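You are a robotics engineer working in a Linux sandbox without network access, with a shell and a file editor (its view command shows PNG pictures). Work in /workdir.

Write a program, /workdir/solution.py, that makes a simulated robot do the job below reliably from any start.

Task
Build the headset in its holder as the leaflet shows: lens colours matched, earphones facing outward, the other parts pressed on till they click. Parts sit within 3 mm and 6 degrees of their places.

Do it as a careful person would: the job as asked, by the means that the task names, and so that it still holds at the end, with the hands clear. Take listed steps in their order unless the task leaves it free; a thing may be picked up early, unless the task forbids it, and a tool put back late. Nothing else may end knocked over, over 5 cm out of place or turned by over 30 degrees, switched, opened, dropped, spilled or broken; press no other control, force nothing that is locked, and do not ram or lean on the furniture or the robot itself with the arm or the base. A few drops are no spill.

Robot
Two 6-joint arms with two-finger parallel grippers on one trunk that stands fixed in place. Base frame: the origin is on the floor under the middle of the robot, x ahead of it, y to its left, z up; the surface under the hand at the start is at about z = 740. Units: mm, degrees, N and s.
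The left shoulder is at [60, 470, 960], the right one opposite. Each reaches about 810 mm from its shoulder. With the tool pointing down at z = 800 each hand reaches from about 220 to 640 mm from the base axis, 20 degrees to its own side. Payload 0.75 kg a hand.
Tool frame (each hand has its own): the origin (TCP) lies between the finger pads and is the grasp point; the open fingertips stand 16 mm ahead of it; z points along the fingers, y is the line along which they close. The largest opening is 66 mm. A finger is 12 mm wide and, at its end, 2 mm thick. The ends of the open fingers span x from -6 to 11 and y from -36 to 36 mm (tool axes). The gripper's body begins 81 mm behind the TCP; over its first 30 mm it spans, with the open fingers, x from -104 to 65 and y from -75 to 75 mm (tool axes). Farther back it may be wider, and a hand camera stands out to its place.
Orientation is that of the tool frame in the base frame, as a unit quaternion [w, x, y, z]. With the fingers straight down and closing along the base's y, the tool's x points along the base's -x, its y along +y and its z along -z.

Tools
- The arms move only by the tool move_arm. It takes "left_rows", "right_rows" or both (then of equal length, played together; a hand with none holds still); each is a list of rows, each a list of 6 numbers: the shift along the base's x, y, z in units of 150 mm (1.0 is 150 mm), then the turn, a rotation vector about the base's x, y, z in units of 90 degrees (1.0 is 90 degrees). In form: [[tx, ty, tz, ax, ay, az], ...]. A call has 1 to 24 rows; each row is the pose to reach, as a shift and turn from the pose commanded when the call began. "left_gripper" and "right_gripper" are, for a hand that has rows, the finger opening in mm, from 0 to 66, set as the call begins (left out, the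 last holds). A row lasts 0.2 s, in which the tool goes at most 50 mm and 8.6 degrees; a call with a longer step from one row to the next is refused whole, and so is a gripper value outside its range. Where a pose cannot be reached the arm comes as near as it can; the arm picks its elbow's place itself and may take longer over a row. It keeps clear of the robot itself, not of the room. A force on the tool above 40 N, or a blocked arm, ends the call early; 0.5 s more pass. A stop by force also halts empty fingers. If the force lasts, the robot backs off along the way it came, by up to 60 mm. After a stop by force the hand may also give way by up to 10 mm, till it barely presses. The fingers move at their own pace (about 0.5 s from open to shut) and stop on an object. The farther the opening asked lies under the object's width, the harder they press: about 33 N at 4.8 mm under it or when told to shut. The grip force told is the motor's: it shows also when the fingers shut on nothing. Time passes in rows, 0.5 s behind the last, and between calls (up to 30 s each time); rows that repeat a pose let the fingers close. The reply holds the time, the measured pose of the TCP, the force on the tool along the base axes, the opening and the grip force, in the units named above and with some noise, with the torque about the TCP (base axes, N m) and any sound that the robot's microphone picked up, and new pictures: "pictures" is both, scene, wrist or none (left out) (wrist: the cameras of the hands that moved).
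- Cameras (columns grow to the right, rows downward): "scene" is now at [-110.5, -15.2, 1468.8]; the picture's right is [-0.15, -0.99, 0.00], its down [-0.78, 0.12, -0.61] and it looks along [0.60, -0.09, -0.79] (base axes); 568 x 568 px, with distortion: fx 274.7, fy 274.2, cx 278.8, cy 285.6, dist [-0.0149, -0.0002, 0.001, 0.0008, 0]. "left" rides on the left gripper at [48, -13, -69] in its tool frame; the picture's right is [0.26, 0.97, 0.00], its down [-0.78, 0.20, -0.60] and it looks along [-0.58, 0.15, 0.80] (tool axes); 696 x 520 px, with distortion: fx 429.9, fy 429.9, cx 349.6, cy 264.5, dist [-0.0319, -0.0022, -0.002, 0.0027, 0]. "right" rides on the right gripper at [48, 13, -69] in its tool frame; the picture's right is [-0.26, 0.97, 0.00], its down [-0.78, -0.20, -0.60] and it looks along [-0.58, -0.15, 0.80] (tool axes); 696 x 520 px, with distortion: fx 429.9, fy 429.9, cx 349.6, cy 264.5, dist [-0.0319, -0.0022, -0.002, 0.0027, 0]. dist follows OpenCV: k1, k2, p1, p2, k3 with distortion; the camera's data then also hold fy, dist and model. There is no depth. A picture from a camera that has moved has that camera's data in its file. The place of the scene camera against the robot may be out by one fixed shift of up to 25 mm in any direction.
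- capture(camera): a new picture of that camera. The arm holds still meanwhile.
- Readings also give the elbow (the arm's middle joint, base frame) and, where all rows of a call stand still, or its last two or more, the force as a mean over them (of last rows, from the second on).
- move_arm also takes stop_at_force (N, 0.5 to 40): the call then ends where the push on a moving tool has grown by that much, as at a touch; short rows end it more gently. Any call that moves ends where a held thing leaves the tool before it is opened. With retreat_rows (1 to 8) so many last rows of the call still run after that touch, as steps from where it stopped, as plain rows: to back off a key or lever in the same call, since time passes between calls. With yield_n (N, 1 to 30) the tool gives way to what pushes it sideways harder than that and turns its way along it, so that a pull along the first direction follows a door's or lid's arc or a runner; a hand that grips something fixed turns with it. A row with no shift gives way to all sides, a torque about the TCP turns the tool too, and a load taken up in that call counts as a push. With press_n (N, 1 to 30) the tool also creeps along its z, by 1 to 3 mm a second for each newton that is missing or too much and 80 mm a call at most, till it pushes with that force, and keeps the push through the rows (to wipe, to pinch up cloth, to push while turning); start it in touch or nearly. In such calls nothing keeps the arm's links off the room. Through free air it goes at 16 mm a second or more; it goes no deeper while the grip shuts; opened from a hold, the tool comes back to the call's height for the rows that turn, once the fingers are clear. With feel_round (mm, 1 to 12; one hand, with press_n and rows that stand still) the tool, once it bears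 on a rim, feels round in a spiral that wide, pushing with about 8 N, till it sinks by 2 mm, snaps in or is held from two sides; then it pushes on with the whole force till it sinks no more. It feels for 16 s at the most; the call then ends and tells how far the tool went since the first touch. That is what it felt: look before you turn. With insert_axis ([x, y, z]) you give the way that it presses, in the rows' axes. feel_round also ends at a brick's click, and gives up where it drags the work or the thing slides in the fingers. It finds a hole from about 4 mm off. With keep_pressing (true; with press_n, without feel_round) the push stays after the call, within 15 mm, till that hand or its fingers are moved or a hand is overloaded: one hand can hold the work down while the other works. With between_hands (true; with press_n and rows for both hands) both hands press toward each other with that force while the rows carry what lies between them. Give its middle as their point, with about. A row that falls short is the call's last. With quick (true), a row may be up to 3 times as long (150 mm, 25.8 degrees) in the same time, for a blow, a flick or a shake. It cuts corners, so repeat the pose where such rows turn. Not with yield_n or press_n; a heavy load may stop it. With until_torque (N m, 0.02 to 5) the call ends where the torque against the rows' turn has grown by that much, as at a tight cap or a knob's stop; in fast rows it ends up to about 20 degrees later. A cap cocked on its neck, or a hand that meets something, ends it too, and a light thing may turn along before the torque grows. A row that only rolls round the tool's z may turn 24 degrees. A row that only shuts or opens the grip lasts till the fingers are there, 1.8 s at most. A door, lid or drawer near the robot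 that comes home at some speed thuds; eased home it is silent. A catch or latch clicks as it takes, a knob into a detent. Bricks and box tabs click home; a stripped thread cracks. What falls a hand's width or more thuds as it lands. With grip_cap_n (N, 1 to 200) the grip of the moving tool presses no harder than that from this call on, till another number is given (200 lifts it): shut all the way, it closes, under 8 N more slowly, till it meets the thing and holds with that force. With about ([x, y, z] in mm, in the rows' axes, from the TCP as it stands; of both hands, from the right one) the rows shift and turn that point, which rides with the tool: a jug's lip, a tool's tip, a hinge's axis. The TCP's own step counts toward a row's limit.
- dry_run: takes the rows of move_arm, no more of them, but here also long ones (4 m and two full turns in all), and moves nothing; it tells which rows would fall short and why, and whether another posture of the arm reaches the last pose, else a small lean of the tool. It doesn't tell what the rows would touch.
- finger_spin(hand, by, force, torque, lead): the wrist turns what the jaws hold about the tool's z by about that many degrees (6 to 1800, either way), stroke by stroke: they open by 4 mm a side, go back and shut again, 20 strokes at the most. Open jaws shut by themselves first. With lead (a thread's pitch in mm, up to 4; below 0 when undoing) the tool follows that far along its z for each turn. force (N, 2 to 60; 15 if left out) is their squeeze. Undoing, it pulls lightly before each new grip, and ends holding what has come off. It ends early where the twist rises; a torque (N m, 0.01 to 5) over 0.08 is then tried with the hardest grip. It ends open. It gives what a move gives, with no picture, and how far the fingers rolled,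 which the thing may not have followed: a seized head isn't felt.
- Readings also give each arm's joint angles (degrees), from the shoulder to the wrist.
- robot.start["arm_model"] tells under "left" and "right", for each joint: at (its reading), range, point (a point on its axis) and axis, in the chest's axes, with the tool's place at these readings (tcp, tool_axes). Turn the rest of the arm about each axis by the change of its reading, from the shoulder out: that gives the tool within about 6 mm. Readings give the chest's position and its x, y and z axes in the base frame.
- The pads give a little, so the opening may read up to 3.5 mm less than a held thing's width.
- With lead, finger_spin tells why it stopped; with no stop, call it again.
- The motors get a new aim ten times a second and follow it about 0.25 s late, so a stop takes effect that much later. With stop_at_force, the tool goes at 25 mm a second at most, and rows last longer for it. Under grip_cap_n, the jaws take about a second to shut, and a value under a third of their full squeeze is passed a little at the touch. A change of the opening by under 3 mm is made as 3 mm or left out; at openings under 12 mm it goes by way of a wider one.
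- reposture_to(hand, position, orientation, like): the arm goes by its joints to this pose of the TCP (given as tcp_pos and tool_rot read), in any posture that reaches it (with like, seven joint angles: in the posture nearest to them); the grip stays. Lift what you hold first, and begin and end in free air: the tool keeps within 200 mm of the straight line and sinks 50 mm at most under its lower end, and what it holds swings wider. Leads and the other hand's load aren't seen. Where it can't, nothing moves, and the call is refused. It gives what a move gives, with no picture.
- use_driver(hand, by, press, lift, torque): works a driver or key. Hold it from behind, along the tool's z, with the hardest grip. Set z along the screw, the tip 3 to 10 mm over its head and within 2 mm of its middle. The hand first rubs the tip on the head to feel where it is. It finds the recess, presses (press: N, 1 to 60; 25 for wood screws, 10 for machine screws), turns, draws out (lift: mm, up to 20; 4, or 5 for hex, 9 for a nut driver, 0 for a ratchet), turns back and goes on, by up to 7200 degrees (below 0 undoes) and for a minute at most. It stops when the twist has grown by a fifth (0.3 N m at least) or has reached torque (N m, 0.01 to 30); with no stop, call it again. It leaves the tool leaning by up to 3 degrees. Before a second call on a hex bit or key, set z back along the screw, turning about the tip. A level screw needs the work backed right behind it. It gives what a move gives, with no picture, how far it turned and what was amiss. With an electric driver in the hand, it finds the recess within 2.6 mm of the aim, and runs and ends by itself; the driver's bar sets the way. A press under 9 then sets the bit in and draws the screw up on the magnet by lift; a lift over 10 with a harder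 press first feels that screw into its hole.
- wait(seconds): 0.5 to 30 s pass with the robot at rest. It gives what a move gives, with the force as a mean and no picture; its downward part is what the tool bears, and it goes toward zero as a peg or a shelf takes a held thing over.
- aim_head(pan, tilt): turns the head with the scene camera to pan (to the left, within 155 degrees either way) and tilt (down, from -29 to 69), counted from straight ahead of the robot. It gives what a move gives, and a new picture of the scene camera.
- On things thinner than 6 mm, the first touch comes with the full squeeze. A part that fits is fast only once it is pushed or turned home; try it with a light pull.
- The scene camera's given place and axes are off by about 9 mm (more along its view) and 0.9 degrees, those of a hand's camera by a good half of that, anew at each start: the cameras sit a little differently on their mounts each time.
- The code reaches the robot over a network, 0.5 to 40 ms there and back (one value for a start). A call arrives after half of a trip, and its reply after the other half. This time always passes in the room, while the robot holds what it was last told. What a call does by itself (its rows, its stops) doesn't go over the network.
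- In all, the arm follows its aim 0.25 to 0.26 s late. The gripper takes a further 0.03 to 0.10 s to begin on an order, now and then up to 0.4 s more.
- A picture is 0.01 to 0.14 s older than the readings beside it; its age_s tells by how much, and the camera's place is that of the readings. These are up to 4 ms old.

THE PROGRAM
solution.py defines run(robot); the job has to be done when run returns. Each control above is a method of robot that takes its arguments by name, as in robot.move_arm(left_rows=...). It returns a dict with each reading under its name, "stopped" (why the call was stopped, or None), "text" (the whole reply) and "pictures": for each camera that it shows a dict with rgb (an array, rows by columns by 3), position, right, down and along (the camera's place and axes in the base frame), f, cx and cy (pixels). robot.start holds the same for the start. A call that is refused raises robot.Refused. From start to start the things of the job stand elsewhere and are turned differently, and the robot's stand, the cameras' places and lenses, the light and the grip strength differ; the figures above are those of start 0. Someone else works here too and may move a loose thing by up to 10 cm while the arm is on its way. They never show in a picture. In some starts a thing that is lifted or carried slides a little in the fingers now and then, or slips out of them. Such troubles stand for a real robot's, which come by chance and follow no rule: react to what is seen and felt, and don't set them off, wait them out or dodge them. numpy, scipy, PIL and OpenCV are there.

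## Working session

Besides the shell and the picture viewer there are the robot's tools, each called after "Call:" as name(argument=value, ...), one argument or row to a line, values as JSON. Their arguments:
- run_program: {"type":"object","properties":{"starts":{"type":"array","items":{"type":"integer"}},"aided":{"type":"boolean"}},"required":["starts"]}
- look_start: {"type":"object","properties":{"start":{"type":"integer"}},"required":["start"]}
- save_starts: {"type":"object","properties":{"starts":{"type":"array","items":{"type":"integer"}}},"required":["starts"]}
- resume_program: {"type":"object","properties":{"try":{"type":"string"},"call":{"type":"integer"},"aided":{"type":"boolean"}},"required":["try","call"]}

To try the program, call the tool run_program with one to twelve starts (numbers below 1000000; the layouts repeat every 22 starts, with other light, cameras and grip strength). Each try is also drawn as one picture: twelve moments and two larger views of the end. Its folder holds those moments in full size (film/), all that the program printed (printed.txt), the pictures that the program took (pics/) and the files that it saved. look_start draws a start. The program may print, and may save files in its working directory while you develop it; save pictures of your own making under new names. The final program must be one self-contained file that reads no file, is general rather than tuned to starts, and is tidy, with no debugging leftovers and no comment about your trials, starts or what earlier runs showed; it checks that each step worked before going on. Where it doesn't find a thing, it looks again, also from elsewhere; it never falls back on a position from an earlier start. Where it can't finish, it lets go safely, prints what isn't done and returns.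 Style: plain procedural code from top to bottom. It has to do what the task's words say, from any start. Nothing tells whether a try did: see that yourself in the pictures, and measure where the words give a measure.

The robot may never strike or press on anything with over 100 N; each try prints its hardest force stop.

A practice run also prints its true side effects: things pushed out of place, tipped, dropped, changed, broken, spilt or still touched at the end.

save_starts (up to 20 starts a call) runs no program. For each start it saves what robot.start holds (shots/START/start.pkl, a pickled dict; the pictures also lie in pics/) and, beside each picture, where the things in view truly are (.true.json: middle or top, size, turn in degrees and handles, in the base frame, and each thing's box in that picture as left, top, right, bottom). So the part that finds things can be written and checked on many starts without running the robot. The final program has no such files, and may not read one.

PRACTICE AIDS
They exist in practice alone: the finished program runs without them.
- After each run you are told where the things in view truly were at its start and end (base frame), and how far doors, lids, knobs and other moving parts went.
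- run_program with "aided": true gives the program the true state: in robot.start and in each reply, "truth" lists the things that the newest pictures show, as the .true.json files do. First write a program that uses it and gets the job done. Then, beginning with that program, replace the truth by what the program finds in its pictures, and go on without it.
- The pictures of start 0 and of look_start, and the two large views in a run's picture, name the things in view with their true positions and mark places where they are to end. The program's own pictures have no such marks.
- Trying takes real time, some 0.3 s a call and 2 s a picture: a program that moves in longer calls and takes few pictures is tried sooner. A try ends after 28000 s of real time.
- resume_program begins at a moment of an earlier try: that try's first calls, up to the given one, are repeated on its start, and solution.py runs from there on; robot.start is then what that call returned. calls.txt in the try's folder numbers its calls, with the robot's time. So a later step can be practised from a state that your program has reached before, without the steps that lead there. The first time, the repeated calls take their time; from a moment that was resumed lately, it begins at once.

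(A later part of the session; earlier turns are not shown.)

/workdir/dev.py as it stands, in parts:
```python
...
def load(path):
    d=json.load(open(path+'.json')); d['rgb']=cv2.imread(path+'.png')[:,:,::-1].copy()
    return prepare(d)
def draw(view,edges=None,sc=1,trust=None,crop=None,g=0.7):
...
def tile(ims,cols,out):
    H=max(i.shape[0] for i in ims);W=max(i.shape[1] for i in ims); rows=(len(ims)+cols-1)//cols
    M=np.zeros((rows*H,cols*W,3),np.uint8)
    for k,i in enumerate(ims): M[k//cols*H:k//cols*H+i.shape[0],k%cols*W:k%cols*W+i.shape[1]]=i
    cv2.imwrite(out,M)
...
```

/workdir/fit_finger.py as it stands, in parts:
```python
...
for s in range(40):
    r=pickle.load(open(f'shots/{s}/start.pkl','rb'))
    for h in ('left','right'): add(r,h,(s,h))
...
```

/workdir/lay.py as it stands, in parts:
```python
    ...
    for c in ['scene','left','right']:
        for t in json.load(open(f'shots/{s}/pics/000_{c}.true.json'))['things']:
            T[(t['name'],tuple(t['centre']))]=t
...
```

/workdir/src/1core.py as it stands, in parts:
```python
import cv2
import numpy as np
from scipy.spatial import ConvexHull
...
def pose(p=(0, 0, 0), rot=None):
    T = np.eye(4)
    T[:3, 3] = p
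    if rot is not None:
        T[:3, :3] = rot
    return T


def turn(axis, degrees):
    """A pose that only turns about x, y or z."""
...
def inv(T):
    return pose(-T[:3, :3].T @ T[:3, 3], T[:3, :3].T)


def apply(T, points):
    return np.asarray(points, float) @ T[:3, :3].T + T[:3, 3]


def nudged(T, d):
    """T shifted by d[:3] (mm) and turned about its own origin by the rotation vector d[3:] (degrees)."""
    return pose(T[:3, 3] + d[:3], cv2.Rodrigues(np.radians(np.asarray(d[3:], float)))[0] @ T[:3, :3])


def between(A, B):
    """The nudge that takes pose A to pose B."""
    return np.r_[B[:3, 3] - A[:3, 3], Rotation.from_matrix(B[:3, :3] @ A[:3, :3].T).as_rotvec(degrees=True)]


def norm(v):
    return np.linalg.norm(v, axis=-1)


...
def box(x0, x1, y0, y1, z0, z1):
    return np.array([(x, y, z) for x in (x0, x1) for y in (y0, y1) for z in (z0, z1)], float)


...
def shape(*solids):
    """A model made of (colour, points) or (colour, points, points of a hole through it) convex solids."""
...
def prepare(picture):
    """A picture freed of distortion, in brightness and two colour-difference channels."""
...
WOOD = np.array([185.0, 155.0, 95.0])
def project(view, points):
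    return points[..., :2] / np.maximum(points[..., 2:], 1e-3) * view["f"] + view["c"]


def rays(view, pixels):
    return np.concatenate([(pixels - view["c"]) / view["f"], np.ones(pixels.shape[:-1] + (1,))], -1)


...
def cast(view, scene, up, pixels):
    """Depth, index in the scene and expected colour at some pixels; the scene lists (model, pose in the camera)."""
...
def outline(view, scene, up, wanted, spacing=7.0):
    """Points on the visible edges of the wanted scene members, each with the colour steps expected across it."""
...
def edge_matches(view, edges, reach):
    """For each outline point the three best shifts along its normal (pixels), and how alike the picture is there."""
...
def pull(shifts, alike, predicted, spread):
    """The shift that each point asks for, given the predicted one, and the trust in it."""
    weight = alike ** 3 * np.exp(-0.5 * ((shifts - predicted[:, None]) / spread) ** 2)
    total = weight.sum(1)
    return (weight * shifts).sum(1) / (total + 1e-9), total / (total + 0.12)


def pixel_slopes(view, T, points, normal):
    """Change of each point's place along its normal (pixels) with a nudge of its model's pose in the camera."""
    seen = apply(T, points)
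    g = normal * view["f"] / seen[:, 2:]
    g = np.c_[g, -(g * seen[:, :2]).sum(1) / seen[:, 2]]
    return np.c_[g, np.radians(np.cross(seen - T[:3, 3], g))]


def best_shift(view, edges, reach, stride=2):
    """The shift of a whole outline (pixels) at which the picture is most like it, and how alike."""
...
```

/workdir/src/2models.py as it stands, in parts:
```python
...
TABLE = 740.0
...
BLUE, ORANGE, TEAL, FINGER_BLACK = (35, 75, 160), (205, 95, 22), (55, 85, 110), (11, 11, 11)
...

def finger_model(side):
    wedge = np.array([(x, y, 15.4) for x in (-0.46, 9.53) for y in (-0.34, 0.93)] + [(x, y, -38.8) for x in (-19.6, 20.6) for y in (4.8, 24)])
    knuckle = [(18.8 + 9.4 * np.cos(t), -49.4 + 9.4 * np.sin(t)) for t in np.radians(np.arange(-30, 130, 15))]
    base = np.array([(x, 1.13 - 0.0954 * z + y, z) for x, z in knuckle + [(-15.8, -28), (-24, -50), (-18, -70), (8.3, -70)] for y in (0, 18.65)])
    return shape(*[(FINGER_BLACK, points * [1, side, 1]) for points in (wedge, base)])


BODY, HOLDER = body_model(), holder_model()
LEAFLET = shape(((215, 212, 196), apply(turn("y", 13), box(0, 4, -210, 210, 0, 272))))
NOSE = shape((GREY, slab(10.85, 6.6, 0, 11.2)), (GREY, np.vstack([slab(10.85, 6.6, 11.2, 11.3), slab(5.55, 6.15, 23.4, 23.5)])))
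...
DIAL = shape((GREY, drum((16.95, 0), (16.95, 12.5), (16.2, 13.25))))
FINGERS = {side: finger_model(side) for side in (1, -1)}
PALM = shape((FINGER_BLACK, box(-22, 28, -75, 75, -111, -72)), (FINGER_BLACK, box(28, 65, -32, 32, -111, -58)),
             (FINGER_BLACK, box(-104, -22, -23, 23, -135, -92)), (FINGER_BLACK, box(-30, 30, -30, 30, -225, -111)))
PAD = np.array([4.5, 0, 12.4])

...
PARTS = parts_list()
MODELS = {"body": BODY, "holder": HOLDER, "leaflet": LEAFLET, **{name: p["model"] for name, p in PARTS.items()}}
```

View /workdir/v/a.png

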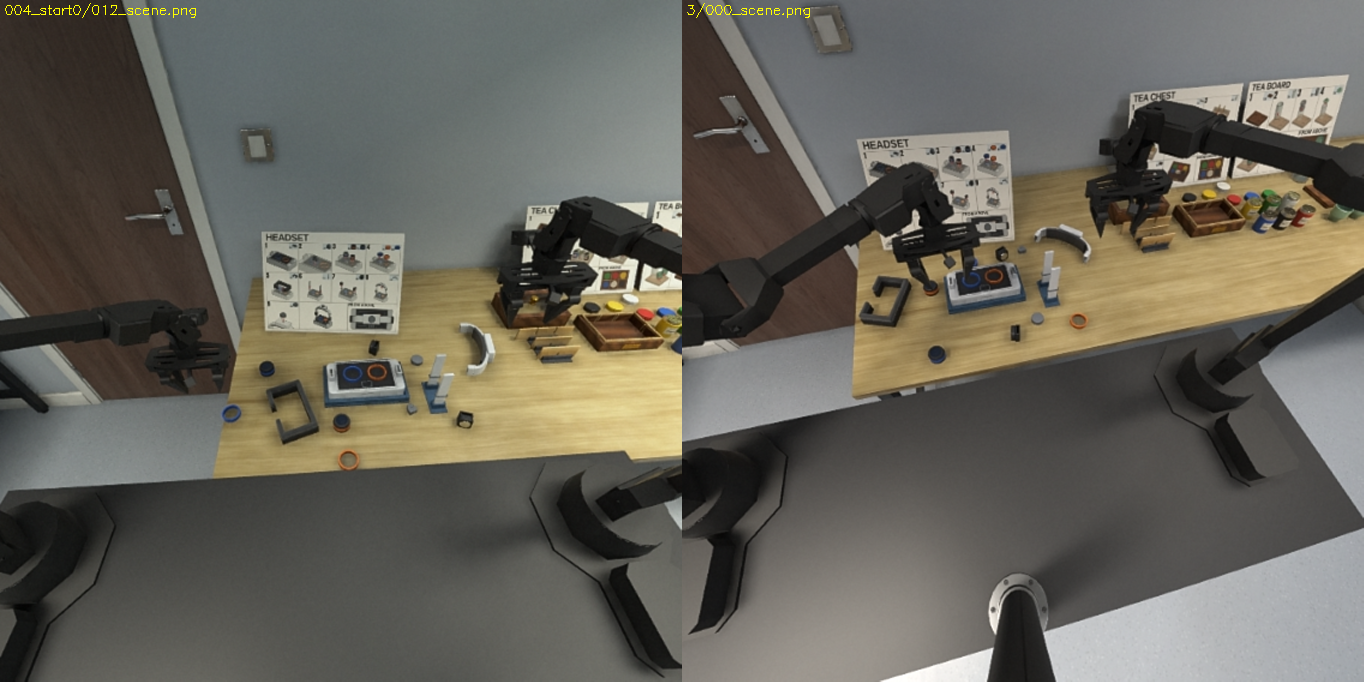

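```bash
cd /workdir && cat > src/3arm.py <<'E'
# ---------------------------------------------------------------- the arms

HANDS = ("left", "right")
SHOULDER = {"left": np.array([60, 470, 960.0]), "right": np.array([60, -470, 960.0])}
MIRROR = {"left": np.array([-1, 1, 1, -1, 1, -1]), "right": np.ones(6)}
UPPER_ARM, FOREARM, HAND_LENGTH, ELBOW_BEND = 305.94, 300.0, 199.7, 11.31


def links(hand, q):
    """The frames of the six joints and of the tool, counted from the shoulder."""
    q = q * MIRROR[hand]
    steps = [turn("z", q[0]), turn("y", q[1] + ELBOW_BEND), pose(UPPER_ARM * Z) @ turn("y", q[2] - ELBOW_BEND),
             pose(FOREARM * Z) @ turn("z", q[3]), turn("y", q[4]), turn("z", q[5]), pose(HAND_LENGTH * Z)]
    return np.array(list(itertools.accumulate(steps, np.matmul)))


def read_pose(hand, q):
    """The pose that the robot tells for these joint angles."""
    return pose(SHOULDER[hand]) @ links(hand, q)[6]


def joint_slopes(hand, q, point=None):
    """The nudge of the tool, or of a point that rides with it, for one degree at each joint."""
    frames = links(hand, q)
    axes = frames[range(6), :3, [2, 1, 1, 2, 1, 2]] * MIRROR[hand][:, None]
    lever = (frames[6, :3, 3] if point is None else point) - frames[:6, :3, 3]
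    return np.c_[np.radians(np.cross(axes, lever)), axes].T


def angles_for(hand, T):
    """Joint angles for one or many tool poses counted from the shoulder, and how far away the wrist then is."""
    wrist = T[..., :3, 3] - HAND_LENGTH * T[..., :3, 2]
    reach = norm(wrist)
    d = np.clip(reach, 50, UPPER_ARM + FOREARM - 0.1)
    swing, slope = np.arctan2(wrist[..., 1], wrist[..., 0]), np.arctan2(norm(wrist[..., :2]), wrist[..., 2])
    upper = slope - np.arccos((UPPER_ARM ** 2 + d ** 2 - FOREARM ** 2) / (2 * UPPER_ARM * d))
    fore = slope + np.arccos((FOREARM ** 2 + d ** 2 - UPPER_ARM ** 2) / (2 * FOREARM * d))
    W = np.swapaxes(Rotation.from_euler("ZY", np.stack([swing, fore], -1)).as_matrix(), -1, -2) @ T[..., :3, :3]
    q = np.stack([swing, upper, fore - upper, np.arctan2(W[..., 1, 2], W[..., 0, 2]), np.arccos(np.clip(W[..., 2, 2], -1, 1)),
                  np.arctan2(W[..., 2, 1], -W[..., 2, 0])], -1)
    return (np.degrees(q) + [0, -ELBOW_BEND, ELBOW_BEND, 0, 0, 0]) * MIRROR[hand], reach


def sag(hand, q):
    """Degrees by which the arm's own weight pulls each joint off its command."""
    frames = links(hand, q)
    weights = [(2, 7.85, 0.7 * frames[2, :3, 3]), (3, 7.36, apply(frames[2], 0.55 * FOREARM * Z)),
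               (5, 1.18, apply(frames[5], 45 * Z)), (6, 7.06, apply(frames[5], [-8, 0, 95]))]
    torque = sum(-np.degrees(joint_slopes(hand, q, point)[2]) * newtons / 1000 * (np.arange(6) < carried_by)
                 for carried_by, newtons, point in weights)
    return torque * [0, 0.135, 0.135, 0.9, 0.5, 0]


def told_pose(reply, hand):
    return pose(reply[f"{hand}_tcp_pos"], Rotation.from_quat(np.roll(reply[f"{hand}_tool_rot"], -1)).as_matrix())


def told_angles(reply, hand):
    """The joint angles, sharpened with the more finely told pose of the tool."""
    q = np.delete(reply[f"{hand}_joint angles"], 2)
    scale = np.array([0.08] * 3 + [0.04] * 3)
    slopes = np.vstack([joint_slopes(hand, q) / scale[:, None], np.eye(6) / 0.04])
    return q + np.linalg.lstsq(slopes, np.r_[between(read_pose(hand, q), told_pose(reply, hand)) / scale, np.zeros(6)], rcond=None)[0]
E
cat > src/4belief.py <<'E'
# ---------------------------------------------------------------- what is believed: one Kalman filter over all poses

FRAMES = [hand + kind for hand in HANDS for kind in (" base", "", " camera")] + ["scene camera", *MODELS]
SLOT = {name: slice(6 * i, 6 * i + 6) for i, name in enumerate(FRAMES + [hand + " joints" for hand in HANDS])}
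STATES = 6 * len(SLOT)
DRIFT = np.array([0.5] * 3 + [0.1] * 3)
BELIEF = {}
ARM = {}


def believe(name, parent, T, spread):
    """Starts a frame anew: its pose in its parent, and the doubt about it (mm and degrees)."""
    BELIEF["parent"][name], BELIEF["pose"][name] = parent, T
    BELIEF["cov"][SLOT[name]] = BELIEF["cov"][:, SLOT[name]] = 0
    doubt(name, spread)


def doubt(name, spread):
    BELIEF["cov"][SLOT[name], SLOT[name]] += np.diag(np.square(spread, dtype=float))


def forget(name):
    BELIEF["parent"].pop(name, None)


def known():
    return [name for name in MODELS if name in BELIEF["parent"]]


def carried(slopes, source, target):
    """Slopes of a frame's nudge, turned into those of another frame that rides with it."""
    return np.vstack([slopes[:3] + np.radians(np.cross(slopes[3:].T, target[:3, 3] - source[:3, 3])).T, slopes[3:]])


def turned(T, slopes):
    return np.vstack([T[:3, :3] @ slopes[:3], T[:3, :3] @ slopes[3:]])


def frame(name):
    """A frame's pose in the room, and the slopes of its nudge with the filter's states."""
    if name is None:
        return np.eye(4), np.zeros((6, STATES))
    above, slopes = frame(BELIEF["parent"][name])
    if name in HANDS:
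        q, base = ARM[name]["q"] + BELIEF["joints"][name], above
        above = base @ links(name, q)[6]
        slopes = carried(slopes, base, above)
        slopes[:, SLOT[name + " joints"]] = turned(base, joint_slopes(name, q))
    T = above @ BELIEF["pose"][name]
    slopes = carried(slopes, above, T)
    slopes[:, SLOT[name]] = turned(above, np.eye(6))
    return T, slopes


def where(name):
    return frame(name)[0]


def relative(name, other):
    """The pose of one frame in another, and its slopes."""
    (T, slopes), (O, others) = frame(name), frame(other)
    return inv(O) @ T, turned(inv(O), slopes - carried(others, O, T))


def attach(name, parent, spread):
    """Lets a thing ride with another frame from now on."""
    change = np.eye(STATES)
    BELIEF["pose"][name], change[SLOT[name]] = relative(name, parent)
    BELIEF["parent"][name], BELIEF["cov"] = parent, change @ BELIEF["cov"] @ change.T
    doubt(name, spread)


def moved_by(hand, travel):
    """What the arm's model leaves unexplained changes slowly along the hand's way."""
    kept, slot = np.exp(-travel / 300), SLOT[hand]
    BELIEF["pose"][hand] = nudged(np.eye(4), kept * between(np.eye(4), BELIEF["pose"][hand]))
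    BELIEF["cov"][slot] *= kept
    BELIEF["cov"][:, slot] *= kept
    doubt(hand, DRIFT * np.sqrt(1.02 - kept ** 2))


def shift_belief(start, step):
    BELIEF["pose"] = {name: nudged(T, step[SLOT[name]]) for name, T in start["pose"].items()}
    BELIEF["joints"] = {hand: q + step[SLOT[hand + " joints"]] for hand, q in start["joints"].items()}


def weigh(cov, slopes, weight, misses):
    """The filter's step and new covariance after some measurements."""
    cov = np.linalg.solve(np.eye(STATES) + cov @ (slopes.T * weight) @ slopes, cov)
    return cov @ (slopes.T @ (weight * misses)), (cov + cov.T) / 2


def constrain(name, other, wanted, spread):
    """Takes in that a frame has a certain pose in another, within some spread."""
    T, slopes = relative(name, other)
    step, BELIEF["cov"] = weigh(BELIEF["cov"], slopes, 1 / np.square(spread, dtype=float), between(T, wanted))
    shift_belief(BELIEF, step)


def begin_belief(start):
    BELIEF.update(parent={}, pose={}, joints={}, cov=np.zeros((STATES, STATES)))
    for hand in HANDS:
        ARM[hand] = {"q": told_angles(start, hand), "width": start[f"{hand}_gripper_width"]}
        BELIEF["joints"][hand] = np.zeros(6)
        doubt(hand + " joints", [1, 1, 1, 2, 2, 2])
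        believe(hand + " base", None, pose(SHOULDER[hand]), [4, 4, 4, 0.3, 0.3, 0.3])
        believe(hand, hand + " base", np.eye(4), DRIFT)
        believe(hand + " camera", hand, inv(told_pose(start, hand)) @ prepare(start["pictures"][hand])["told"], [5, 5, 5, 0.5, 0.5, 0.5])


def tool_at(hand, q):
    """Where the tool truly is when the joints read so."""
    return BELIEF["pose"][hand + " base"] @ links(hand, q + BELIEF["joints"][hand])[6] @ BELIEF["pose"][hand]


def reading_for(hand, T):
    """What the joints read when the tool truly has this pose, and how far the wrist is from the shoulder."""
    q, reach = angles_for(hand, inv(BELIEF["pose"][hand + " base"]) @ T @ inv(BELIEF["pose"][hand]))
    return q - BELIEF["joints"][hand], reach


# ---------------------------------------------------------------- measuring in pictures


@functools.lru_cache(maxsize=64)
def fingers_model(width):
    return shape(*[(FINGER_BLACK, points * [1, side, 1] + side * width / 2 * Y) for side in (1, -1) for points in FINGER])


def scene_of(camera):
    """Names of all that may show in a camera's picture, and their models with poses in the camera."""
    to_camera = inv(where(camera))
    members = [(name, MODELS[name], where(name)) for name in known()]
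    for hand in HANDS:
        members.append((hand, fingers_model(round(ARM[hand]["width"], 1)), where(hand)))
        if camera != hand + " camera":
            members.append((None, PALM, where(hand)))
            members.append((None, FOREARM_MODEL, where(hand + " base") @ links(hand, ARM[hand]["q"] + BELIEF["joints"][hand])[3]))
    return [m[0] for m in members], [(model, to_camera @ T) for _, model, T in members], to_camera[:3, 2]


def outline_slopes(view, camera, names):
    """The outline points of the named things, and the slopes of their places with the filter's states."""
    members, scene, up = scene_of(camera)
    edges = outline(view, scene, up, [members.index(name) for name in names])
    slopes, owned = np.zeros((len(edges["owner"]), STATES)), {}
    for name in names:
        owned[name] = own = edges["owner"] == members.index(name)
        T, moves = relative(name, camera)
        slopes[own] = pixel_slopes(view, T, edges["points"][own], edges["normal"][own]) @ moves
    return edges, slopes, owned


def fit_picture(view, camera, names):
    """Pulls the belief onto the edges in a picture; tells for each thing in view which share of its outline fits."""
    start, step, rough = dict(BELIEF), np.zeros(STATES), BELIEF["cov"]
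    edges, slopes, owned = outline_slopes(view, camera, names)
    names = sorted((name for name in names if owned[name].sum() >= 12), key=lambda name: -owned[name].sum())
    if not names:
        return {}
    for name in names:
        own = owned[name]
        unsure = np.sqrt(((slopes[own] @ rough) * slopes[own]).sum(1).mean())
        if unsure > 5 and own.sum() >= 12:
            shift, _ = best_shift(view, {key: value[own] for key, value in edges.items()}, min(4 * unsure, 90), 2 + (unsure > 12))
            change, rough = weigh(rough, slopes[own], np.full(own.sum(), 0.3 / own.sum()), edges["normal"][own] @ shift)
            step += change
            shift_belief(start, step)
            edges, slopes, owned = outline_slopes(view, camera, names)
    for reach, spreads in ((12, (6, 4, 3)), (6, (3, 2, 1.5)), (3, (1.5, 1, 1))):
        if reach < 12:
            edges, slopes, owned = outline_slopes(view, camera, names)
        if len(slopes) < 12:
            return dict.fromkeys(names, 0.0)
        shifts, alike = edge_matches(view, edges, reach)
        drawn = slopes @ step
        share = sum(own / (1 + own.sum() / 60) for own in owned.values())
        for spread in spreads:
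            asked, trust = pull(shifts, alike, slopes @ step - drawn, spread)
            step, BELIEF["cov"] = weigh(start["cov"], slopes, trust * share / (0.7 * min(spread, 2)) ** 2, asked + drawn)
        shift_belief(start, step)
    return {name: trust[own].sum() / max(own.sum(), 12) for name, own in owned.items()}


def observe(view, camera, names):
    """Takes in a picture, leaving out the things that don't fit it; tells how well each thing in view fits."""
    before, failed = copy.deepcopy(BELIEF), {}
    while True:
        fits = fit_picture(view, camera, [name for name in names if name not in failed]) if len(failed) < len(names) else {}
        bad = {name: fit for name, fit in fits.items() if fit < min(FITS, min(fits.values()) + 0.1)}
        if not bad:
            return {**fits, **failed}
        failed.update(bad)
        BELIEF.update(copy.deepcopy(before))


FITS = 0.42
E
python3 - <<'E'
s=open('/workdir/src/1core.py').read()
s=s.replace("import cv2\n","import copy\nimport functools\nimport itertools\n\nimport cv2\n",1)
open('/workdir/src/1core.py','w').write(s)
s=open('/workdir/src/2models.py').read()
a=s.index('def finger_model');b=s.index('BODY, HOLDER')
s=s[:a]+'''def finger_solids():
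    wedge = np.array([(x, y, 15.4) for x in (-0.46, 9.53) for y in (-0.34, 0.93)] + [(x, y, -38.8) for x in (-19.6, 20.6) for y in (4.8, 24)])
    knuckle = [(18.8 + 9.4 * np.cos(t), -49.4 + 9.4 * np.sin(t)) for t in np.radians(np.arange(-30, 130, 15))]
    return wedge, np.array([(x, 1.13 - 0.0954 * z + y, z) for x, z in knuckle + [(-15.8, -28), (-24, -50), (-18, -70), (8.3, -70)] for y in (0, 18.65)])


'''+s[b:]
s=s.replace("FINGERS = {side: finger_model(side) for side in (1, -1)}","FINGER = finger_solids()")
s=s.replace("PAD = np","FOREARM_MODEL = shape((FINGER_BLACK, box(-30, 30, -35, 35, -300, 25)))\nPAD = np")
s=s.replace('turn("y", 13), box(0, 4, -210, 210, 0, 272)','turn("y", 36), box(-3, 0, -210, 210, 0, 326)')
open('/workdir/src/2models.py','w').write(s)
E
cat > src/5find.py <<'E'
# ---------------------------------------------------------------- finding things on the table

REGION = (200.0, 860.0, -620.0, 520.0)


def colour_features(rgb):
    """How dark, light, blue and orange some colours are; all four are zero for the wood of the table."""
    total = rgb.sum(-1) + 20
    warm, red = (rgb[..., 0] - rgb[..., 2]) / total, (rgb[..., 0] - rgb[..., 1]) / total
    blue, orange = np.clip((-warm - 0.12) / 0.12, 0, 1), np.clip((red - 0.14) / 0.08, 0, 1)
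    plain = np.clip((0.12 - warm) / 0.06, 0, 1) * (1 - blue)
    shade = np.pi / 2 * np.clip(np.log(total / 130) / np.log(480 / 130), 0, 1)
    return np.stack([plain * np.cos(shade), plain * np.sin(shade), blue, orange], -1).astype(np.float32)


def survey_picture(view, camera):
    """Adds to a view its colour features, with the light taken out by the table's colour, and what is already explained."""
    rgb = cv2.GaussianBlur(view["rgb"], (0, 0), 0.6)
    total = rgb.sum(-1) + 20
    wood = rgb[((rgb[..., 0] - rgb[..., 2]) / total > 0.12) & ((rgb[..., 0] - rgb[..., 1]) / total < 0.13) & (total > 150)]
    view["features"] = colour_features(rgb * WOOD / (np.median(wood, axis=0) if len(wood) > 2000 else WOOD))
    _, scene, up = scene_of(camera)
    grid = np.stack(np.meshgrid(*(np.arange(0, n, 4.0) for n in view["size"])), -1)
    taken = (cast(view, scene, up, grid.reshape(-1, 2))[1] >= 0).reshape(grid.shape[:2]).astype(np.uint8)
    view["free"] = 1.0 - cv2.dilate(cv2.resize(taken, tuple(view["size"]), interpolation=cv2.INTER_NEAREST), np.ones((7, 7))).astype(np.float32)
    view["features"] *= view["free"][..., None]


def from_above(view, C, image, height, cell):
    """An image laid out on a level plane over the region of the work, and the places of its cells."""
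    x, y = np.meshgrid(np.arange(*REGION[:2], cell), np.arange(*REGION[2:], cell), indexing="ij")
    places = np.stack([x, y, np.full(x.shape, height)], -1)
    pixels = project(view, apply(inv(C), places)).astype(np.float32)
    return cv2.remap(image, np.clip(pixels, -9, 9999), None, cv2.INTER_LINEAR), places


def likely_places(view, C, model, height):
    """The few places where the picture shows a patch of about the model's size and colour."""
    radius = np.sort(np.ptp(model["points"], axis=0))[1:].mean() / 2
    look = sum(colour_features(0.85 * s["colour"]) * np.sort(np.ptp(s["points"], axis=0))[1:].prod() for s in model["solids"])
    image, places = from_above(view, C, view["features"] @ (look / norm(look)).astype(np.float32), height, max(2.0, radius / 10))
    sigma = 0.7 * min(radius / 2, 10)
    patch = cv2.GaussianBlur(image, (0, 0), sigma) - 0.8 * cv2.GaussianBlur(image, (0, 0), 2 * sigma)
    peaks = (patch == cv2.dilate(patch, np.ones((9, 9)))) & (patch > 0.06)
    return places[peaks][np.argsort(-patch[peaks])[:8]]


def overlap(view, C, model, T, reach):
    """Slides a model's silhouette about in the picture; gives its best likeness (0 to 1) and its pose there."""
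    in_camera = inv(C) @ T
    corners = project(view, apply(in_camera, model["points"]))
    stride = max(1, int(np.ptp(corners, axis=0).max() / 30))
    low, high = (corners.min(0) / stride).astype(int) - 4, (corners.max(0) / stride).astype(int) + 5
    if (high < 0).any() or (low * stride > view["size"]).any() or stride > 30:
        return 0.0, T
    grid = (np.stack(np.meshgrid(np.arange(low[0], high[0]), np.arange(low[1], high[1])), -1) + 0.5) * stride - 0.5
    _, owner, colour = cast(view, [(model, in_camera)], C[2, :3], grid.reshape(-1, 2))
    drawn = cv2.GaussianBlur(colour_features(colour).reshape(*grid.shape[:2], 4), (0, 0), 0.6)
    window = cv2.dilate((owner >= 0).reshape(grid.shape[:2]).astype(np.float32), np.ones((7, 7)))
    if ("features", stride) not in view:
        small = cv2.blur(view["features"], (stride, stride))[stride // 2::stride, stride // 2::stride]
        view["features", stride] = np.pad(small, ((80, 80), (80, 80), (0, 0)))
    n = int(np.clip(reach * view["f"][0] / in_camera[2, 3] / stride, 2, 30))
    field = view["features", stride][low[1] - n + 80:high[1] + n + 80, low[0] - n + 80:high[0] + n + 80]
    score = 2 * cv2.matchTemplate(field, drawn, cv2.TM_CCORR) / (cv2.matchTemplate((field ** 2).sum(2), window, cv2.TM_CCORR) + (drawn ** 2).sum() + 1)
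    y, x = np.unravel_index(score.argmax(), score.shape)
    middle = apply(T, model["points"]).mean(0)
    ray = C[:3, :3] @ rays(view, project(view, apply(inv(C), middle)) + np.array([x - n, y - n]) * stride)
    return float(score[y, x]), pose(C[:3, 3] + ray * (middle[2] - C[2, 3]) / ray[2] - middle) @ T


def guesses(view, camera, name, rests, places=None):
    """Poses in which a thing may lie on the table in this picture, the likeliest first."""
    C, model, found = where(camera), MODELS[name], []
    for rest in rests:
        points = apply(rest, model["points"])
        middle, size = (points.min(0) + points.max(0)) / 2, np.ptp(points, axis=0).max()
        plain = name in PARTS and PARTS[name]["round"] and abs(rest[2, 2]) > 0.99
        for place in likely_places(view, C, model, TABLE + middle[2]) if places is None else places:
            tried = [overlap(view, C, model, pose([*place[:2], TABLE]) @ turn("z", yaw) @ pose(-middle * [1, 1, 0]) @ rest, 0.45 * size)
                     for yaw in ([0] if plain else range(0, 360, 15))]
            for k, (score, T) in enumerate(tried):
                if score > 0.3 and score >= max(tried[k - 1][0], tried[(k + 1) % len(tried)][0]):
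                    found.append(max((overlap(view, C, model, nudged(T, np.r_[0, 0, 0, 0, 0, yaw]), 0.15 * size)
                                      for yaw in ([0] if plain else (-5, 0, 5))), key=lambda guess: guess[0]))
    return sorted(found, key=lambda guess: -guess[0])


def lay(name, camera, T):
    """Believes that a thing lies on the table, about where a camera shows it."""
    believe(name, camera, inv(where(camera)) @ T, [0] * 6)
    attach(name, None, [4, 4, 0, 0, 0, 0 if name in PARTS and PARTS[name]["round"] and abs(T[2, 2]) > 0.99 else 5])
    doubt(name, [0, 0, 4, 1, 1, 0])
    constrain(name, None, T, [1e3, 1e3, 0.2, 0.3, 0.3, 1e3])


def identify(view, camera, name, candidates):
    """Tries the best guesses against the picture's edges; gives the best one's score and the belief that goes with it."""
    before, best = copy.deepcopy(BELIEF), (0.0, None)
    for score, T in candidates[:5]:
        if score > max(0.4, candidates[0][0] - 0.12):
            lay(name, camera, T)
            fit = fit_picture(view, camera, [name]).get(name, 0.0)
            score = overlap(view, where(camera), MODELS[name], where(name), 0)[0] * np.sqrt(fit) * (fit > FITS)
            best = max(best, (score, dict(BELIEF)), key=lambda entry: entry[0])
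            BELIEF.update(copy.deepcopy(before))
    return best
E
cat > build.py <<'E'
import glob,sys
src='\n\n'.join(open(f).read() for f in sorted(glob.glob('/workdir/src/[0-9]*.py')))
open('/workdir/lib.py','w').write(src)
if len(sys.argv)>1:
    open('/workdir/solution.py','w').write(src+''.join('\n\n'+open(f).read() for f in sys.argv[1:] if f!='final'))
E
cat > dv.py <<'E'
import build
from lib import *
import lib,pickle,json,time
from dev import draw,tile
np.set_printoptions(precision=2,suppress=True,linewidth=190)
def shot(s):
    d=pickle.load(open(f'shots/{s}/start.pkl','rb')); T={}
    for c in ['scene','left','right']:
        for t in json.load(open(f'shots/{s}/pics/000_{c}.true.json'))['things']: T[(t['name'],tuple(t['centre']))]=t
    return d,list(T.values())
def overlay(view,cam,names=None,sc=1,crop=None):
    members,scene,up=scene_of(cam)
    e=outline(view,scene,up,[i for i,n in enumerate(members) if n and (names is None or n in names)],5)
    tr=None
    if len(e['pixels']):
        s,a=edge_matches(view,e,3); tr=pull(s,a,np.zeros(len(s)),1)[1]
    im=draw(view,e,sc,tr,crop)
    return im[::-1,::-1].copy() if cam=='scene camera' else im
def featim(view,rot=True):
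    f=view['features']; im=f@np.array([[0,160,0],[255,255,255],[255,0,0],[0,128,255]],np.float32)+(1-view['free'])[...,None]*[60,0,60]
    im=np.clip(im,0,255).astype(np.uint8)
    return im[::-1,::-1].copy() if rot else im
E
cat > t_feat.py <<'E'
from dv import *
ims=[]
for s in range(0,40):
    d,T=shot(s); begin_belief(d); out=[]
    for h in HANDS:
        v=prepare(d['pictures'][h]); t=time.time(); M=BELIEF['pose'][h+' camera']
        f=observe(v,h+' camera',[h]); out.append((round(f[h],2),between(M,BELIEF['pose'][h+' camera']).round(1).tolist()))
        if s in (1,2,4,6,9,11) and h=='right':
            survey_picture(v,h+' camera'); ims+=[cv2.resize(overlay(v,h+' camera'),None,fx=.6,fy=.6),cv2.resize(featim(v),None,fx=.6,fy=.6)]
    print(s,out)
print(np.sqrt(np.diag(BELIEF['cov']))[SLOT['left camera']])
tile(ims,4,'v/a.png')
E
python3 t_feat.py
```

```text
0 [(np.float64(0.68), [0.6, -1.6, 4.2, -0.3, 0.1, -0.1]), (np.float64(0.5), [2.7, -5.0, 0.2, -0.8, 0.5, -1.4])]
1 [(np.float64(0.47), [1.3, -1.2, 1.7, -0.4, -0.0, 0.2]), (np.float64(0.52), [1.4, -0.6, 9.1, -0.2, 0.3, -0.1])]
2 [(np.float64(0.54), [-2.7, 2.7, -0.6, -0.1, -0.0, -0.3]), (np.float64(0.7), [-3.1, 5.7, -0.4, 0.1, -0.4, 0.3])]
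3 [(np.float64(0.37), [0.0, 0.0, 0.0, 0.0, 0.0, 0.0]), (np.float64(0.75), [0.1, 1.6, -2.6, -0.1, 0.3, 0.1])]
4 [(np.float64(0.77), [-3.1, 7.3, 1.2, -0.7, 0.3, 0.3]), (np.float64(0.37), [0.0, 0.0, 0.0, 0.0, 0.0, 0.0])]
5 [(np.float64(0.57), [2.4, 8.6, -5.0, 0.3, 0.1, 1.4]), (np.float64(0.4), [0.0, 0.0, 0.0, 0.0, 0.0, 0.0])]
6 [(np.float64(0.49), [-3.3, 4.0, 6.7, 0.2, 0.2, -0.1]), (np.float64(0.51), [-2.6, -4.8, 1.2, 0.4, -0.4, -1.0])]
7 [(np.float64(0.71), [-2.0, 5.3, -3.3, -0.0, 0.7, -0.2]), (np.float64(0.6), [4.8, -0.2, 4.2, -0.4, 0.1, -1.5])]
8 [(np.float64(0.72), [3.4, -0.9, -2.9, -0.4, -0.0, 0.1]), (np.float64(0.74), [2.9, 0.8, -6.1, -0.1, 0.2, 0.3])]
9 [(np.float64(0.71), [3.6, 3.2, -0.1, -0.2, -0.1, 0.2]), (np.float64(0.71), [-1.6, 5.9, 0.9, -0.2, -0.1, 0.2])]
10 [(np.float64(0.71), [-1.7, -1.6, 4.8, -0.2, -0.1, -0.2]), (np.float64(0.68), [0.1, -0.7, -2.4, 0.3, 0.0, 0.6])]
11 [(np.float64(0.72), [-0.4, 1.1, 1.6, 0.2, -0.2, -0.1]), (np.float64(0.47), [-5.4, 0.8, -0.1, -0.2, 0.0, -0.7])]
12 [(np.float64(0.68), [0.0, -0.5, 1.3, 0.2, 0.5, 0.0]), (np.float64(0.53), [-1.4, -0.5, -0.7, 0.1, 0.1, 0.9])]
13 [(np.float64(0.76), [-6.1, -0.2, 0.3, -0.2, 0.5, -0.2]), (np.float64(0.47), [-1.4, -0.7, 3.2, -0.2, -0.1, -1.1])]
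14 [(np.float64(0.7), [-1.7, -1.4, 2.8, -0.5, 0.1, -0.3]), (np.float64(0.53), [-2.9, 0.6, -2.5, 0.1, 0.5, 1.1])]
15 [(np.float64(0.58), [2.2, 1.2, -1.1, 0.9, -0.1, 1.3]), (np.float64(0.76), [3.5, 1.1, -4.4, 0.1, -0.2, 0.3])]
16 [(np.float64(0.72), [-0.9, 4.4, 0.1, -0.1, 0.1, 0.3]), (np.float64(0.66), [1.1, 0.9, -3.7, 0.4, -0.0, -0.4])]
17 [(np.float64(0.64), [6.6, 2.6, 3.1, -0.3, 0.2, -0.2]), (np.float64(0.35), [0.0, 0.0, 0.0, 0.0, 0.0, 0.0])]
18 [(np.float64(0.53), [1.1, -5.4, 2.0, -0.7, -0.2, -2.1]), (np.float64(0.4), [0.0, 0.0, 0.0, 0.0, 0.0, 0.0])]
19 [(np.float64(0.67), [1.7, -2.9, 1.3, -0.2, 0.3, 0.0]), (np.float64(0.66), [5.4, 3.6, 2.6, -0.4, 0.3, 0.5])]
20 [(np.float64(0.54), [-0.8, -1.4, 4.0, 0.3, 0.3, 0.5]), (np.float64(0.74), [1.4, -1.7, -0.4, 0.3, 0.4, -0.4])]
21 [(np.float64(0.74), [-1.5, 2.5, 1.0, -0.1, -0.3, -0.2]), (np.float64(0.6), [0.9, 3.2, -2.9, -0.0, -0.5, -0.5])]
22 [(np.float64(0.53), [-0.8, 2.2, 4.5, 0.6, 0.3, 0.3]), (np.float64(0.37), [0.0, 0.0, 0.0, 0.0, 0.0, 0.0])]
23 [(np.float64(0.72), [5.6, -2.0, 0.1, 0.1, -0.2, -0.1]), (np.float64(0.8), [5.2, -4.6, -3.0, 0.1, 0.7, 0.2])]
24 [(np.float64(0.76), [1.2, -0.5, -3.6, -0.1, -0.2, -0.0]), (np.float64(0.7), [6.3, -2.1, -4.4, 0.5, 0.6, -0.2])]
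25 [(np.float64(0.36), [0.0, 0.0, 0.0, 0.0, 0.0, 0.0]), (np.float64(0.56), [5.7, 8.8, -2.1, 0.0, -0.1, 0.1])]
26 [(np.float64(0.75), [1.4, 3.5, -1.8, -0.5, 0.0, 0.1]), (np.float64(0.82), [8.7, -1.9, -4.6, -0.1, -0.2, -0.3])]
27 [(np.float64(0.76), [-1.4, -4.7, -1.5, -0.7, -0.4, 0.1]), (np.float64(0.68), [4.9, -1.9, -5.2, -0.1, 0.2, -0.3])]
28 [(np.float64(0.76), [-1.7, -3.6, 6.2, -0.2, 0.1, 0.3]), (np.float64(0.73), [2.4, 0.7, -4.0, -0.1, -0.2, -0.1])]
29 [(np.float64(0.42), [0.0, 0.0, 0.0, 0.0, 0.0, 0.0]), (np.float64(0.44), [0.4, -2.4, -0.6, 0.4, 0.5, 0.9])]
30 [(np.float64(0.75), [-6.2, 6.7, -0.9, 0.0, 0.3, -0.5]), (np.float64(0.49), [-3.7, 2.8, -1.2, 0.4, 0.4, 0.9])]
31 [(np.float64(0.66), [1.5, -1.6, 2.4, 0.4, 0.5, -0.2]), (np.float64(0.38), [0.0, 0.0, 0.0, 0.0, 0.0, 0.0])]
32 [(np.float64(0.45), [1.8, -1.4, 1.9, 0.5, 0.1, 1.4]), (np.float64(0.68), [0.3, -3.3, -0.6, -0.1, 0.1, 0.3])]
33 [(np.float64(0.77), [-5.8, 0.2, -8.8, -0.2, -0.2, -0.4]), (np.float64(0.69), [-5.7, 2.2, 2.3, -0.0, -0.0, 0.1])]
34 [(np.float64(0.74), [-2.6, -3.8, 2.4, 0.1, -0.4, -0.3]), (np.float64(0.64), [2.4, 3.1, -0.5, -0.3, -0.0, 0.2])]
35 [(np.float64(0.56), [1.1, 3.2, 1.1, 0.2, 0.3, 1.5]), (np.float64(0.55), [7.4, 0.4, 2.7, -0.0, 0.3, -1.7])]
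36 [(np.float64(0.38), [0.0, 0.0, 0.0, 0.0, 0.0, 0.0]), (np.float64(0.53), [5.6, -5.2, 2.7, -0.5, -0.0, -1.5])]
37 [(np.float64(0.67), [-2.6, -3.0, -0.3, 0.0, 0.0, 1.4]), (np.float64(0.74), [-3.3, -4.3, 1.0, 0.1, -0.1, 0.2])]
38 [(np.float64(0.66), [2.0, -0.2, 4.1, -0.1, 0.4, -0.3]), (np.float64(0.69), [-2.3, -2.8, 4.5, 0.3, 0.2, 0.4])]
39 [(np.float64(0.37), [0.0, 0.0, 0.0, 0.0, 0.0, 0.0]), (np.float64(0.54), [-2.6, -0.5, 2.7, 0.1, 0.1, -0.6])]
[5.  5.  5.  0.5 0.5 0.5]
```

View /workdir/v/a.png

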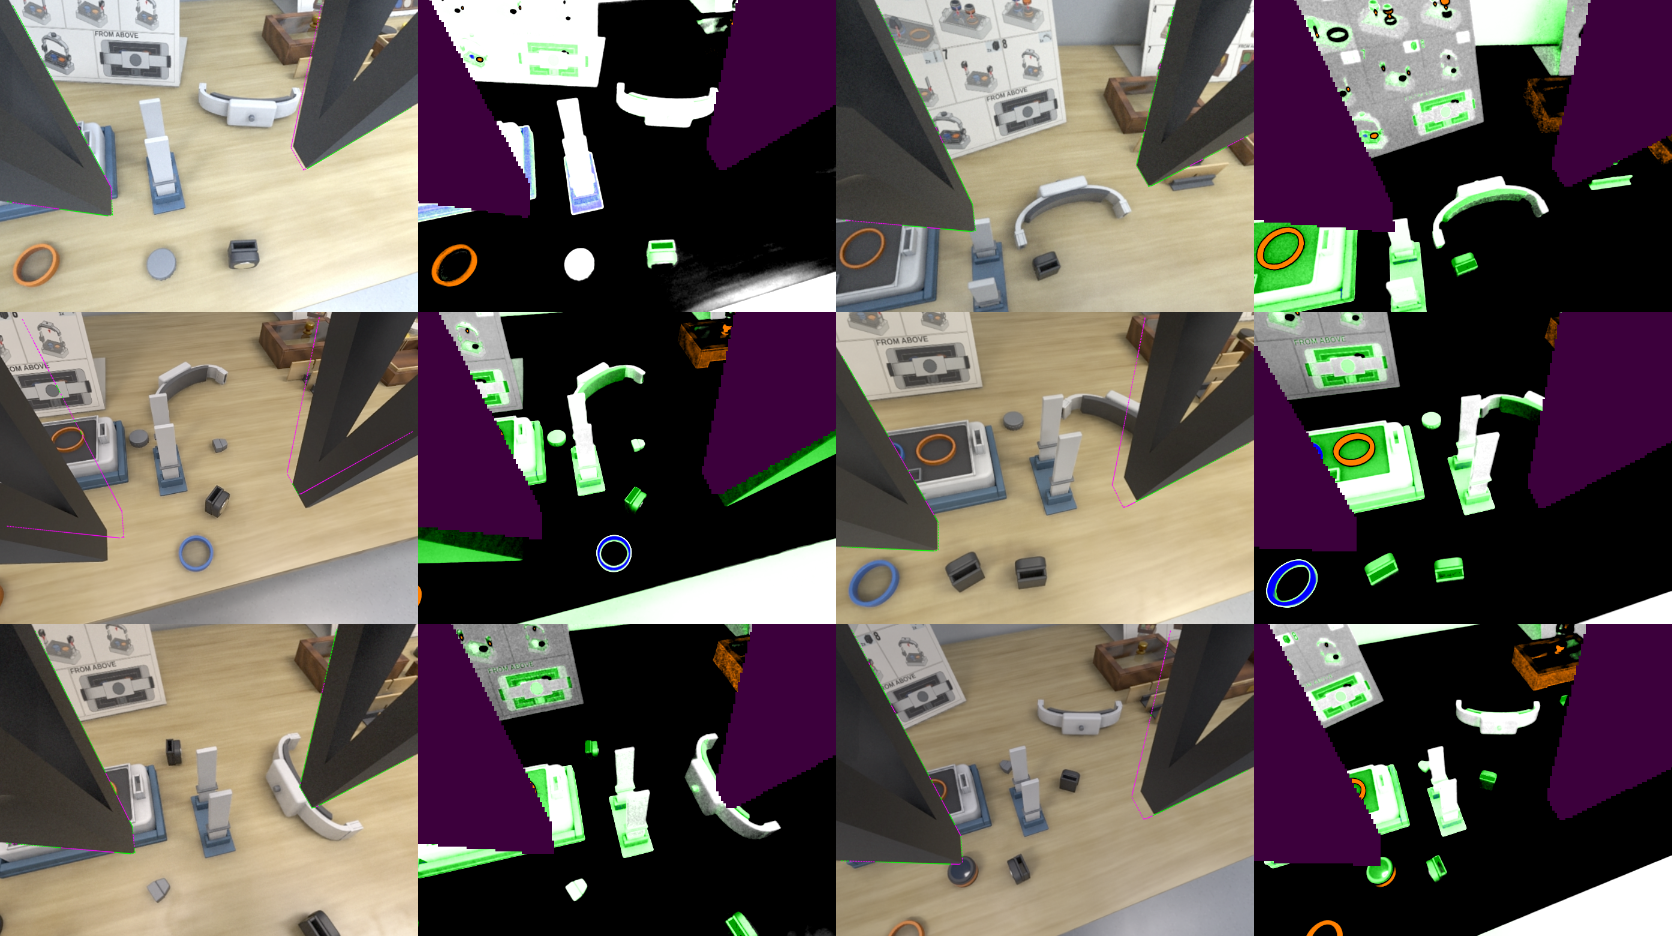

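```bash
cd /workdir && python3 - <<'E'
s=open('/workdir/src/4belief.py').read()
a=s.index('def fit_picture');b=s.index('def observe')
s=s[:a]+'''def fit_picture(view, camera, names):
    """Pulls the belief onto the edges in a picture; tells for each thing in view which share of its outline fits."""
    start, step, rough = dict(BELIEF), np.zeros(STATES), BELIEF["cov"]
    edges, slopes, owned = outline_slopes(view, camera, names)
    names = sorted((name for name in names if owned[name].sum() >= 12), key=lambda name: -owned[name].sum())
    if not names:
        return {}

    def unsure(name):
        return np.sqrt(((slopes[owned[name]] @ rough) * slopes[owned[name]]).sum() / max(owned[name].sum(), 1))

    for name in names:
        own = owned[name]
        if unsure(name) > 5 and own.sum() >= 12 and name not in HANDS:
            shift, _ = best_shift(view, {key: value[own] for key, value in edges.items()}, min(4 * unsure(name), 90), 2 + (unsure(name) > 12))
            change, rough = weigh(rough, slopes[own], np.full(own.sum(), 0.3 / own.sum()), edges["normal"][own] @ shift)
            step += change
            shift_belief(start, step)
            edges, slopes, owned = outline_slopes(view, camera, names)
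    widest = max(map(unsure, names))
    for reach in (reach for reach in (64, 40, 24, 12, 6, 3) if reach <= max(5 * widest, 6)):
        if len(slopes) < 12:
            return dict.fromkeys(names, 0.0)
        shifts, alike = edge_matches(view, edges, reach)
        drawn = slopes @ step
        share = sum(own / (1 + own.sum() / 60) for own in owned.values())
        for spread in np.maximum(reach / np.array([2, 3, 4]), 1):
            asked, trust = pull(shifts, alike, slopes @ step - drawn, spread)
            step, BELIEF["cov"] = weigh(start["cov"], slopes, trust * share / (0.3 + 0.4 * spread) ** 2, asked + drawn)
        shift_belief(start, step)
        if reach > 3:
            edges, slopes, owned = outline_slopes(view, camera, names)
    return {name: float(trust[own].sum() / max(own.sum(), 12)) for name, own in owned.items()}


'''+s[b:]
open('/workdir/src/4belief.py','w').write(s)
E
python3 t_feat.py | cut -c1-110
```

```text
0 [(0.68, [0.6, -1.6, 4.2, -0.3, 0.1, -0.1]), (0.69, [-0.7, -0.9, 9.1, -0.4, 0.2, 0.3])]
1 [(0.73, [3.9, -3.6, -3.7, -0.3, -0.1, 0.2]), (0.76, [0.8, -0.1, 10.5, -0.1, 0.3, 0.2])]
2 [(0.77, [-3.4, 4.5, 1.9, 0.1, 0.0, 0.1]), (0.7, [-3.1, 5.7, -0.4, 0.1, -0.4, 0.3])]
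3 [(0.59, [-4.3, 5.1, 5.3, 0.2, 0.0, -0.2]), (0.75, [0.1, 1.6, -2.6, -0.1, 0.3, 0.1])]
4 [(0.77, [-3.1, 7.3, 1.2, -0.7, 0.3, 0.3]), (0.78, [-9.1, -3.4, 6.4, -0.0, 0.2, 0.4])]
5 [(0.73, [4.7, 3.5, -13.6, -0.1, 0.3, -0.1]), (0.62, [3.1, 2.2, -4.0, 0.2, -0.1, -0.2])]
6 [(0.72, [-4.6, 2.5, 10.3, 0.0, 0.1, -0.7]), (0.74, [-5.2, -1.8, 8.7, 0.6, -0.4, 0.0])]
7 [(0.7, [-2.0, 5.3, -3.3, -0.0, 0.7, -0.2]), (0.65, [6.0, 5.0, -1.3, 0.1, 0.2, 0.2])]
8 [(0.73, [3.4, -0.9, -3.0, -0.4, -0.0, 0.1]), (0.74, [2.9, 0.8, -6.2, -0.1, 0.2, 0.3])]
9 [(0.71, [3.6, 3.2, -0.1, -0.2, -0.1, 0.2]), (0.71, [-1.5, 5.8, 0.9, -0.2, -0.1, 0.2])]
10 [(0.71, [-1.7, -1.6, 4.8, -0.2, -0.1, -0.2]), (0.68, [0.1, -0.6, -2.4, 0.3, 0.0, 0.6])]
11 [(0.72, [-0.4, 1.1, 1.6, 0.2, -0.2, -0.1]), (0.7, [-7.4, 2.6, 5.8, -0.0, 0.0, -0.0])]
12 [(0.68, [0.0, -0.5, 1.3, 0.2, 0.5, 0.0]), (0.76, [-2.9, -4.1, 5.2, -0.1, -0.1, -0.1])]
13 [(0.76, [-6.2, -0.2, 0.3, -0.2, 0.5, -0.2]), (0.68, [-4.0, 1.8, 10.6, -0.0, -0.2, -0.0])]
14 [(0.71, [-1.7, -1.4, 2.8, -0.5, 0.1, -0.3]), (0.8, [-4.9, -4.6, 5.7, -0.2, 0.4, -0.2])]
15 [(0.71, [3.9, -3.5, -7.7, 0.5, -0.2, -0.0]), (0.76, [3.5, 1.1, -4.4, 0.1, -0.2, 0.3])]
16 [(0.72, [-0.9, 4.4, 0.1, -0.1, 0.1, 0.3]), (0.66, [1.1, 0.9, -3.7, 0.4, -0.0, -0.4])]
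17 [(0.64, [6.6, 2.6, 3.1, -0.3, 0.2, -0.2]), (0.4, [0.0, 0.0, 0.0, 0.0, 0.0, 0.0])]
18 [(0.7, [6.4, -0.8, -11.3, -0.2, -0.1, -0.2]), (0.74, [-4.6, -2.0, 12.1, 0.0, -0.3, 1.1])]
19 [(0.67, [1.7, -2.8, 1.3, -0.2, 0.3, 0.0]), (0.66, [5.4, 3.6, 2.6, -0.4, 0.3, 0.5])]
20 [(0.71, [-2.5, -3.0, 8.4, 0.2, 0.3, -0.2]), (0.74, [1.4, -1.7, -0.4, 0.3, 0.4, -0.4])]
21 [(0.74, [-1.5, 2.5, 1.0, -0.1, -0.3, -0.2]), (0.7, [2.2, 7.6, -8.5, 0.4, -0.5, 0.7])]
22 [(0.73, [-2.6, 0.1, 9.4, 0.4, 0.1, -0.5]), (0.58, [-0.1, -2.5, 6.6, -0.5, 0.1, -0.2])]
23 [(0.72, [5.6, -2.1, 0.1, 0.1, -0.2, -0.1]), (0.8, [5.2, -4.6, -3.0, 0.2, 0.7, 0.2])]
24 [(0.76, [1.2, -0.5, -3.6, -0.1, -0.2, -0.0]), (0.7, [6.3, -2.1, -4.4, 0.5, 0.6, -0.2])]
25 [(0.42, [-4.1, 2.6, 6.9, 0.4, 0.7, -1.6]), (0.75, [7.2, 7.6, -6.0, -0.1, 0.0, -0.5])]
26 [(0.75, [1.4, 3.4, -1.8, -0.5, 0.0, 0.1]), (0.82, [8.7, -1.9, -4.6, -0.1, -0.1, -0.3])]
27 [(0.76, [-1.4, -4.7, -1.5, -0.7, -0.4, 0.1]), (0.69, [4.9, -1.9, -5.2, -0.1, 0.2, -0.3])]
28 [(0.76, [-1.7, -3.6, 6.2, -0.2, 0.1, 0.3]), (0.73, [2.4, 0.7, -4.0, -0.1, -0.2, -0.1])]
29 [(0.75, [-1.9, 5.5, 3.3, -0.0, -0.1, -0.7]), (0.68, [-0.7, -4.9, 4.6, 0.6, 0.1, 0.2])]
30 [(0.4, [0.0, 0.0, 0.0, 0.0, 0.0, 0.0]), (0.68, [-5.0, -0.9, 4.0, 0.1, 0.4, 0.0])]
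31 [(0.66, [1.5, -1.6, 2.4, 0.4, 0.5, -0.2]), (0.67, [-6.2, -0.3, 11.5, 0.2, -0.1, 0.2])]
32 [(0.64, [3.0, -5.8, -4.3, 0.4, 0.3, 0.0]), (0.68, [0.3, -3.3, -0.6, -0.1, 0.1, 0.3])]
33 [(0.77, [-5.8, 0.3, -8.8, -0.2, -0.2, -0.4]), (0.69, [-5.7, 2.2, 2.3, -0.0, -0.0, 0.1])]
34 [(0.74, [-2.6, -3.8, 2.4, 0.1, -0.4, -0.3]), (0.64, [2.4, 3.1, -0.5, -0.3, -0.0, 0.2])]
35 [(0.63, [3.0, -1.8, -6.0, -0.2, 0.4, 0.1]), (0.56, [8.7, 5.8, -3.0, 0.4, 0.4, 0.1])]
36 [(0.36, [0.0, 0.0, 0.0, 0.0, 0.0, 0.0]), (0.69, [7.6, 0.6, -4.6, 0.0, 0.2, 0.5])]
37 [(0.75, [-1.3, -7.2, -5.8, -0.3, -0.0, 0.4]), (0.74, [-3.3, -4.4, 1.0, 0.1, -0.1, 0.2])]
38 [(0.66, [2.0, -0.2, 4.1, -0.1, 0.4, -0.3]), (0.69, [-2.3, -2.8, 4.5, 0.3, 0.2, 0.4])]
39 [(0.7, [-6.8, 1.2, 1.5, 0.2, 0.2, -0.4]), (0.73, [-3.7, 0.7, 5.9, 0.2, 0.1, -0.2])]
[0.14 0.18 0.21 0.11 0.13 0.08]
```

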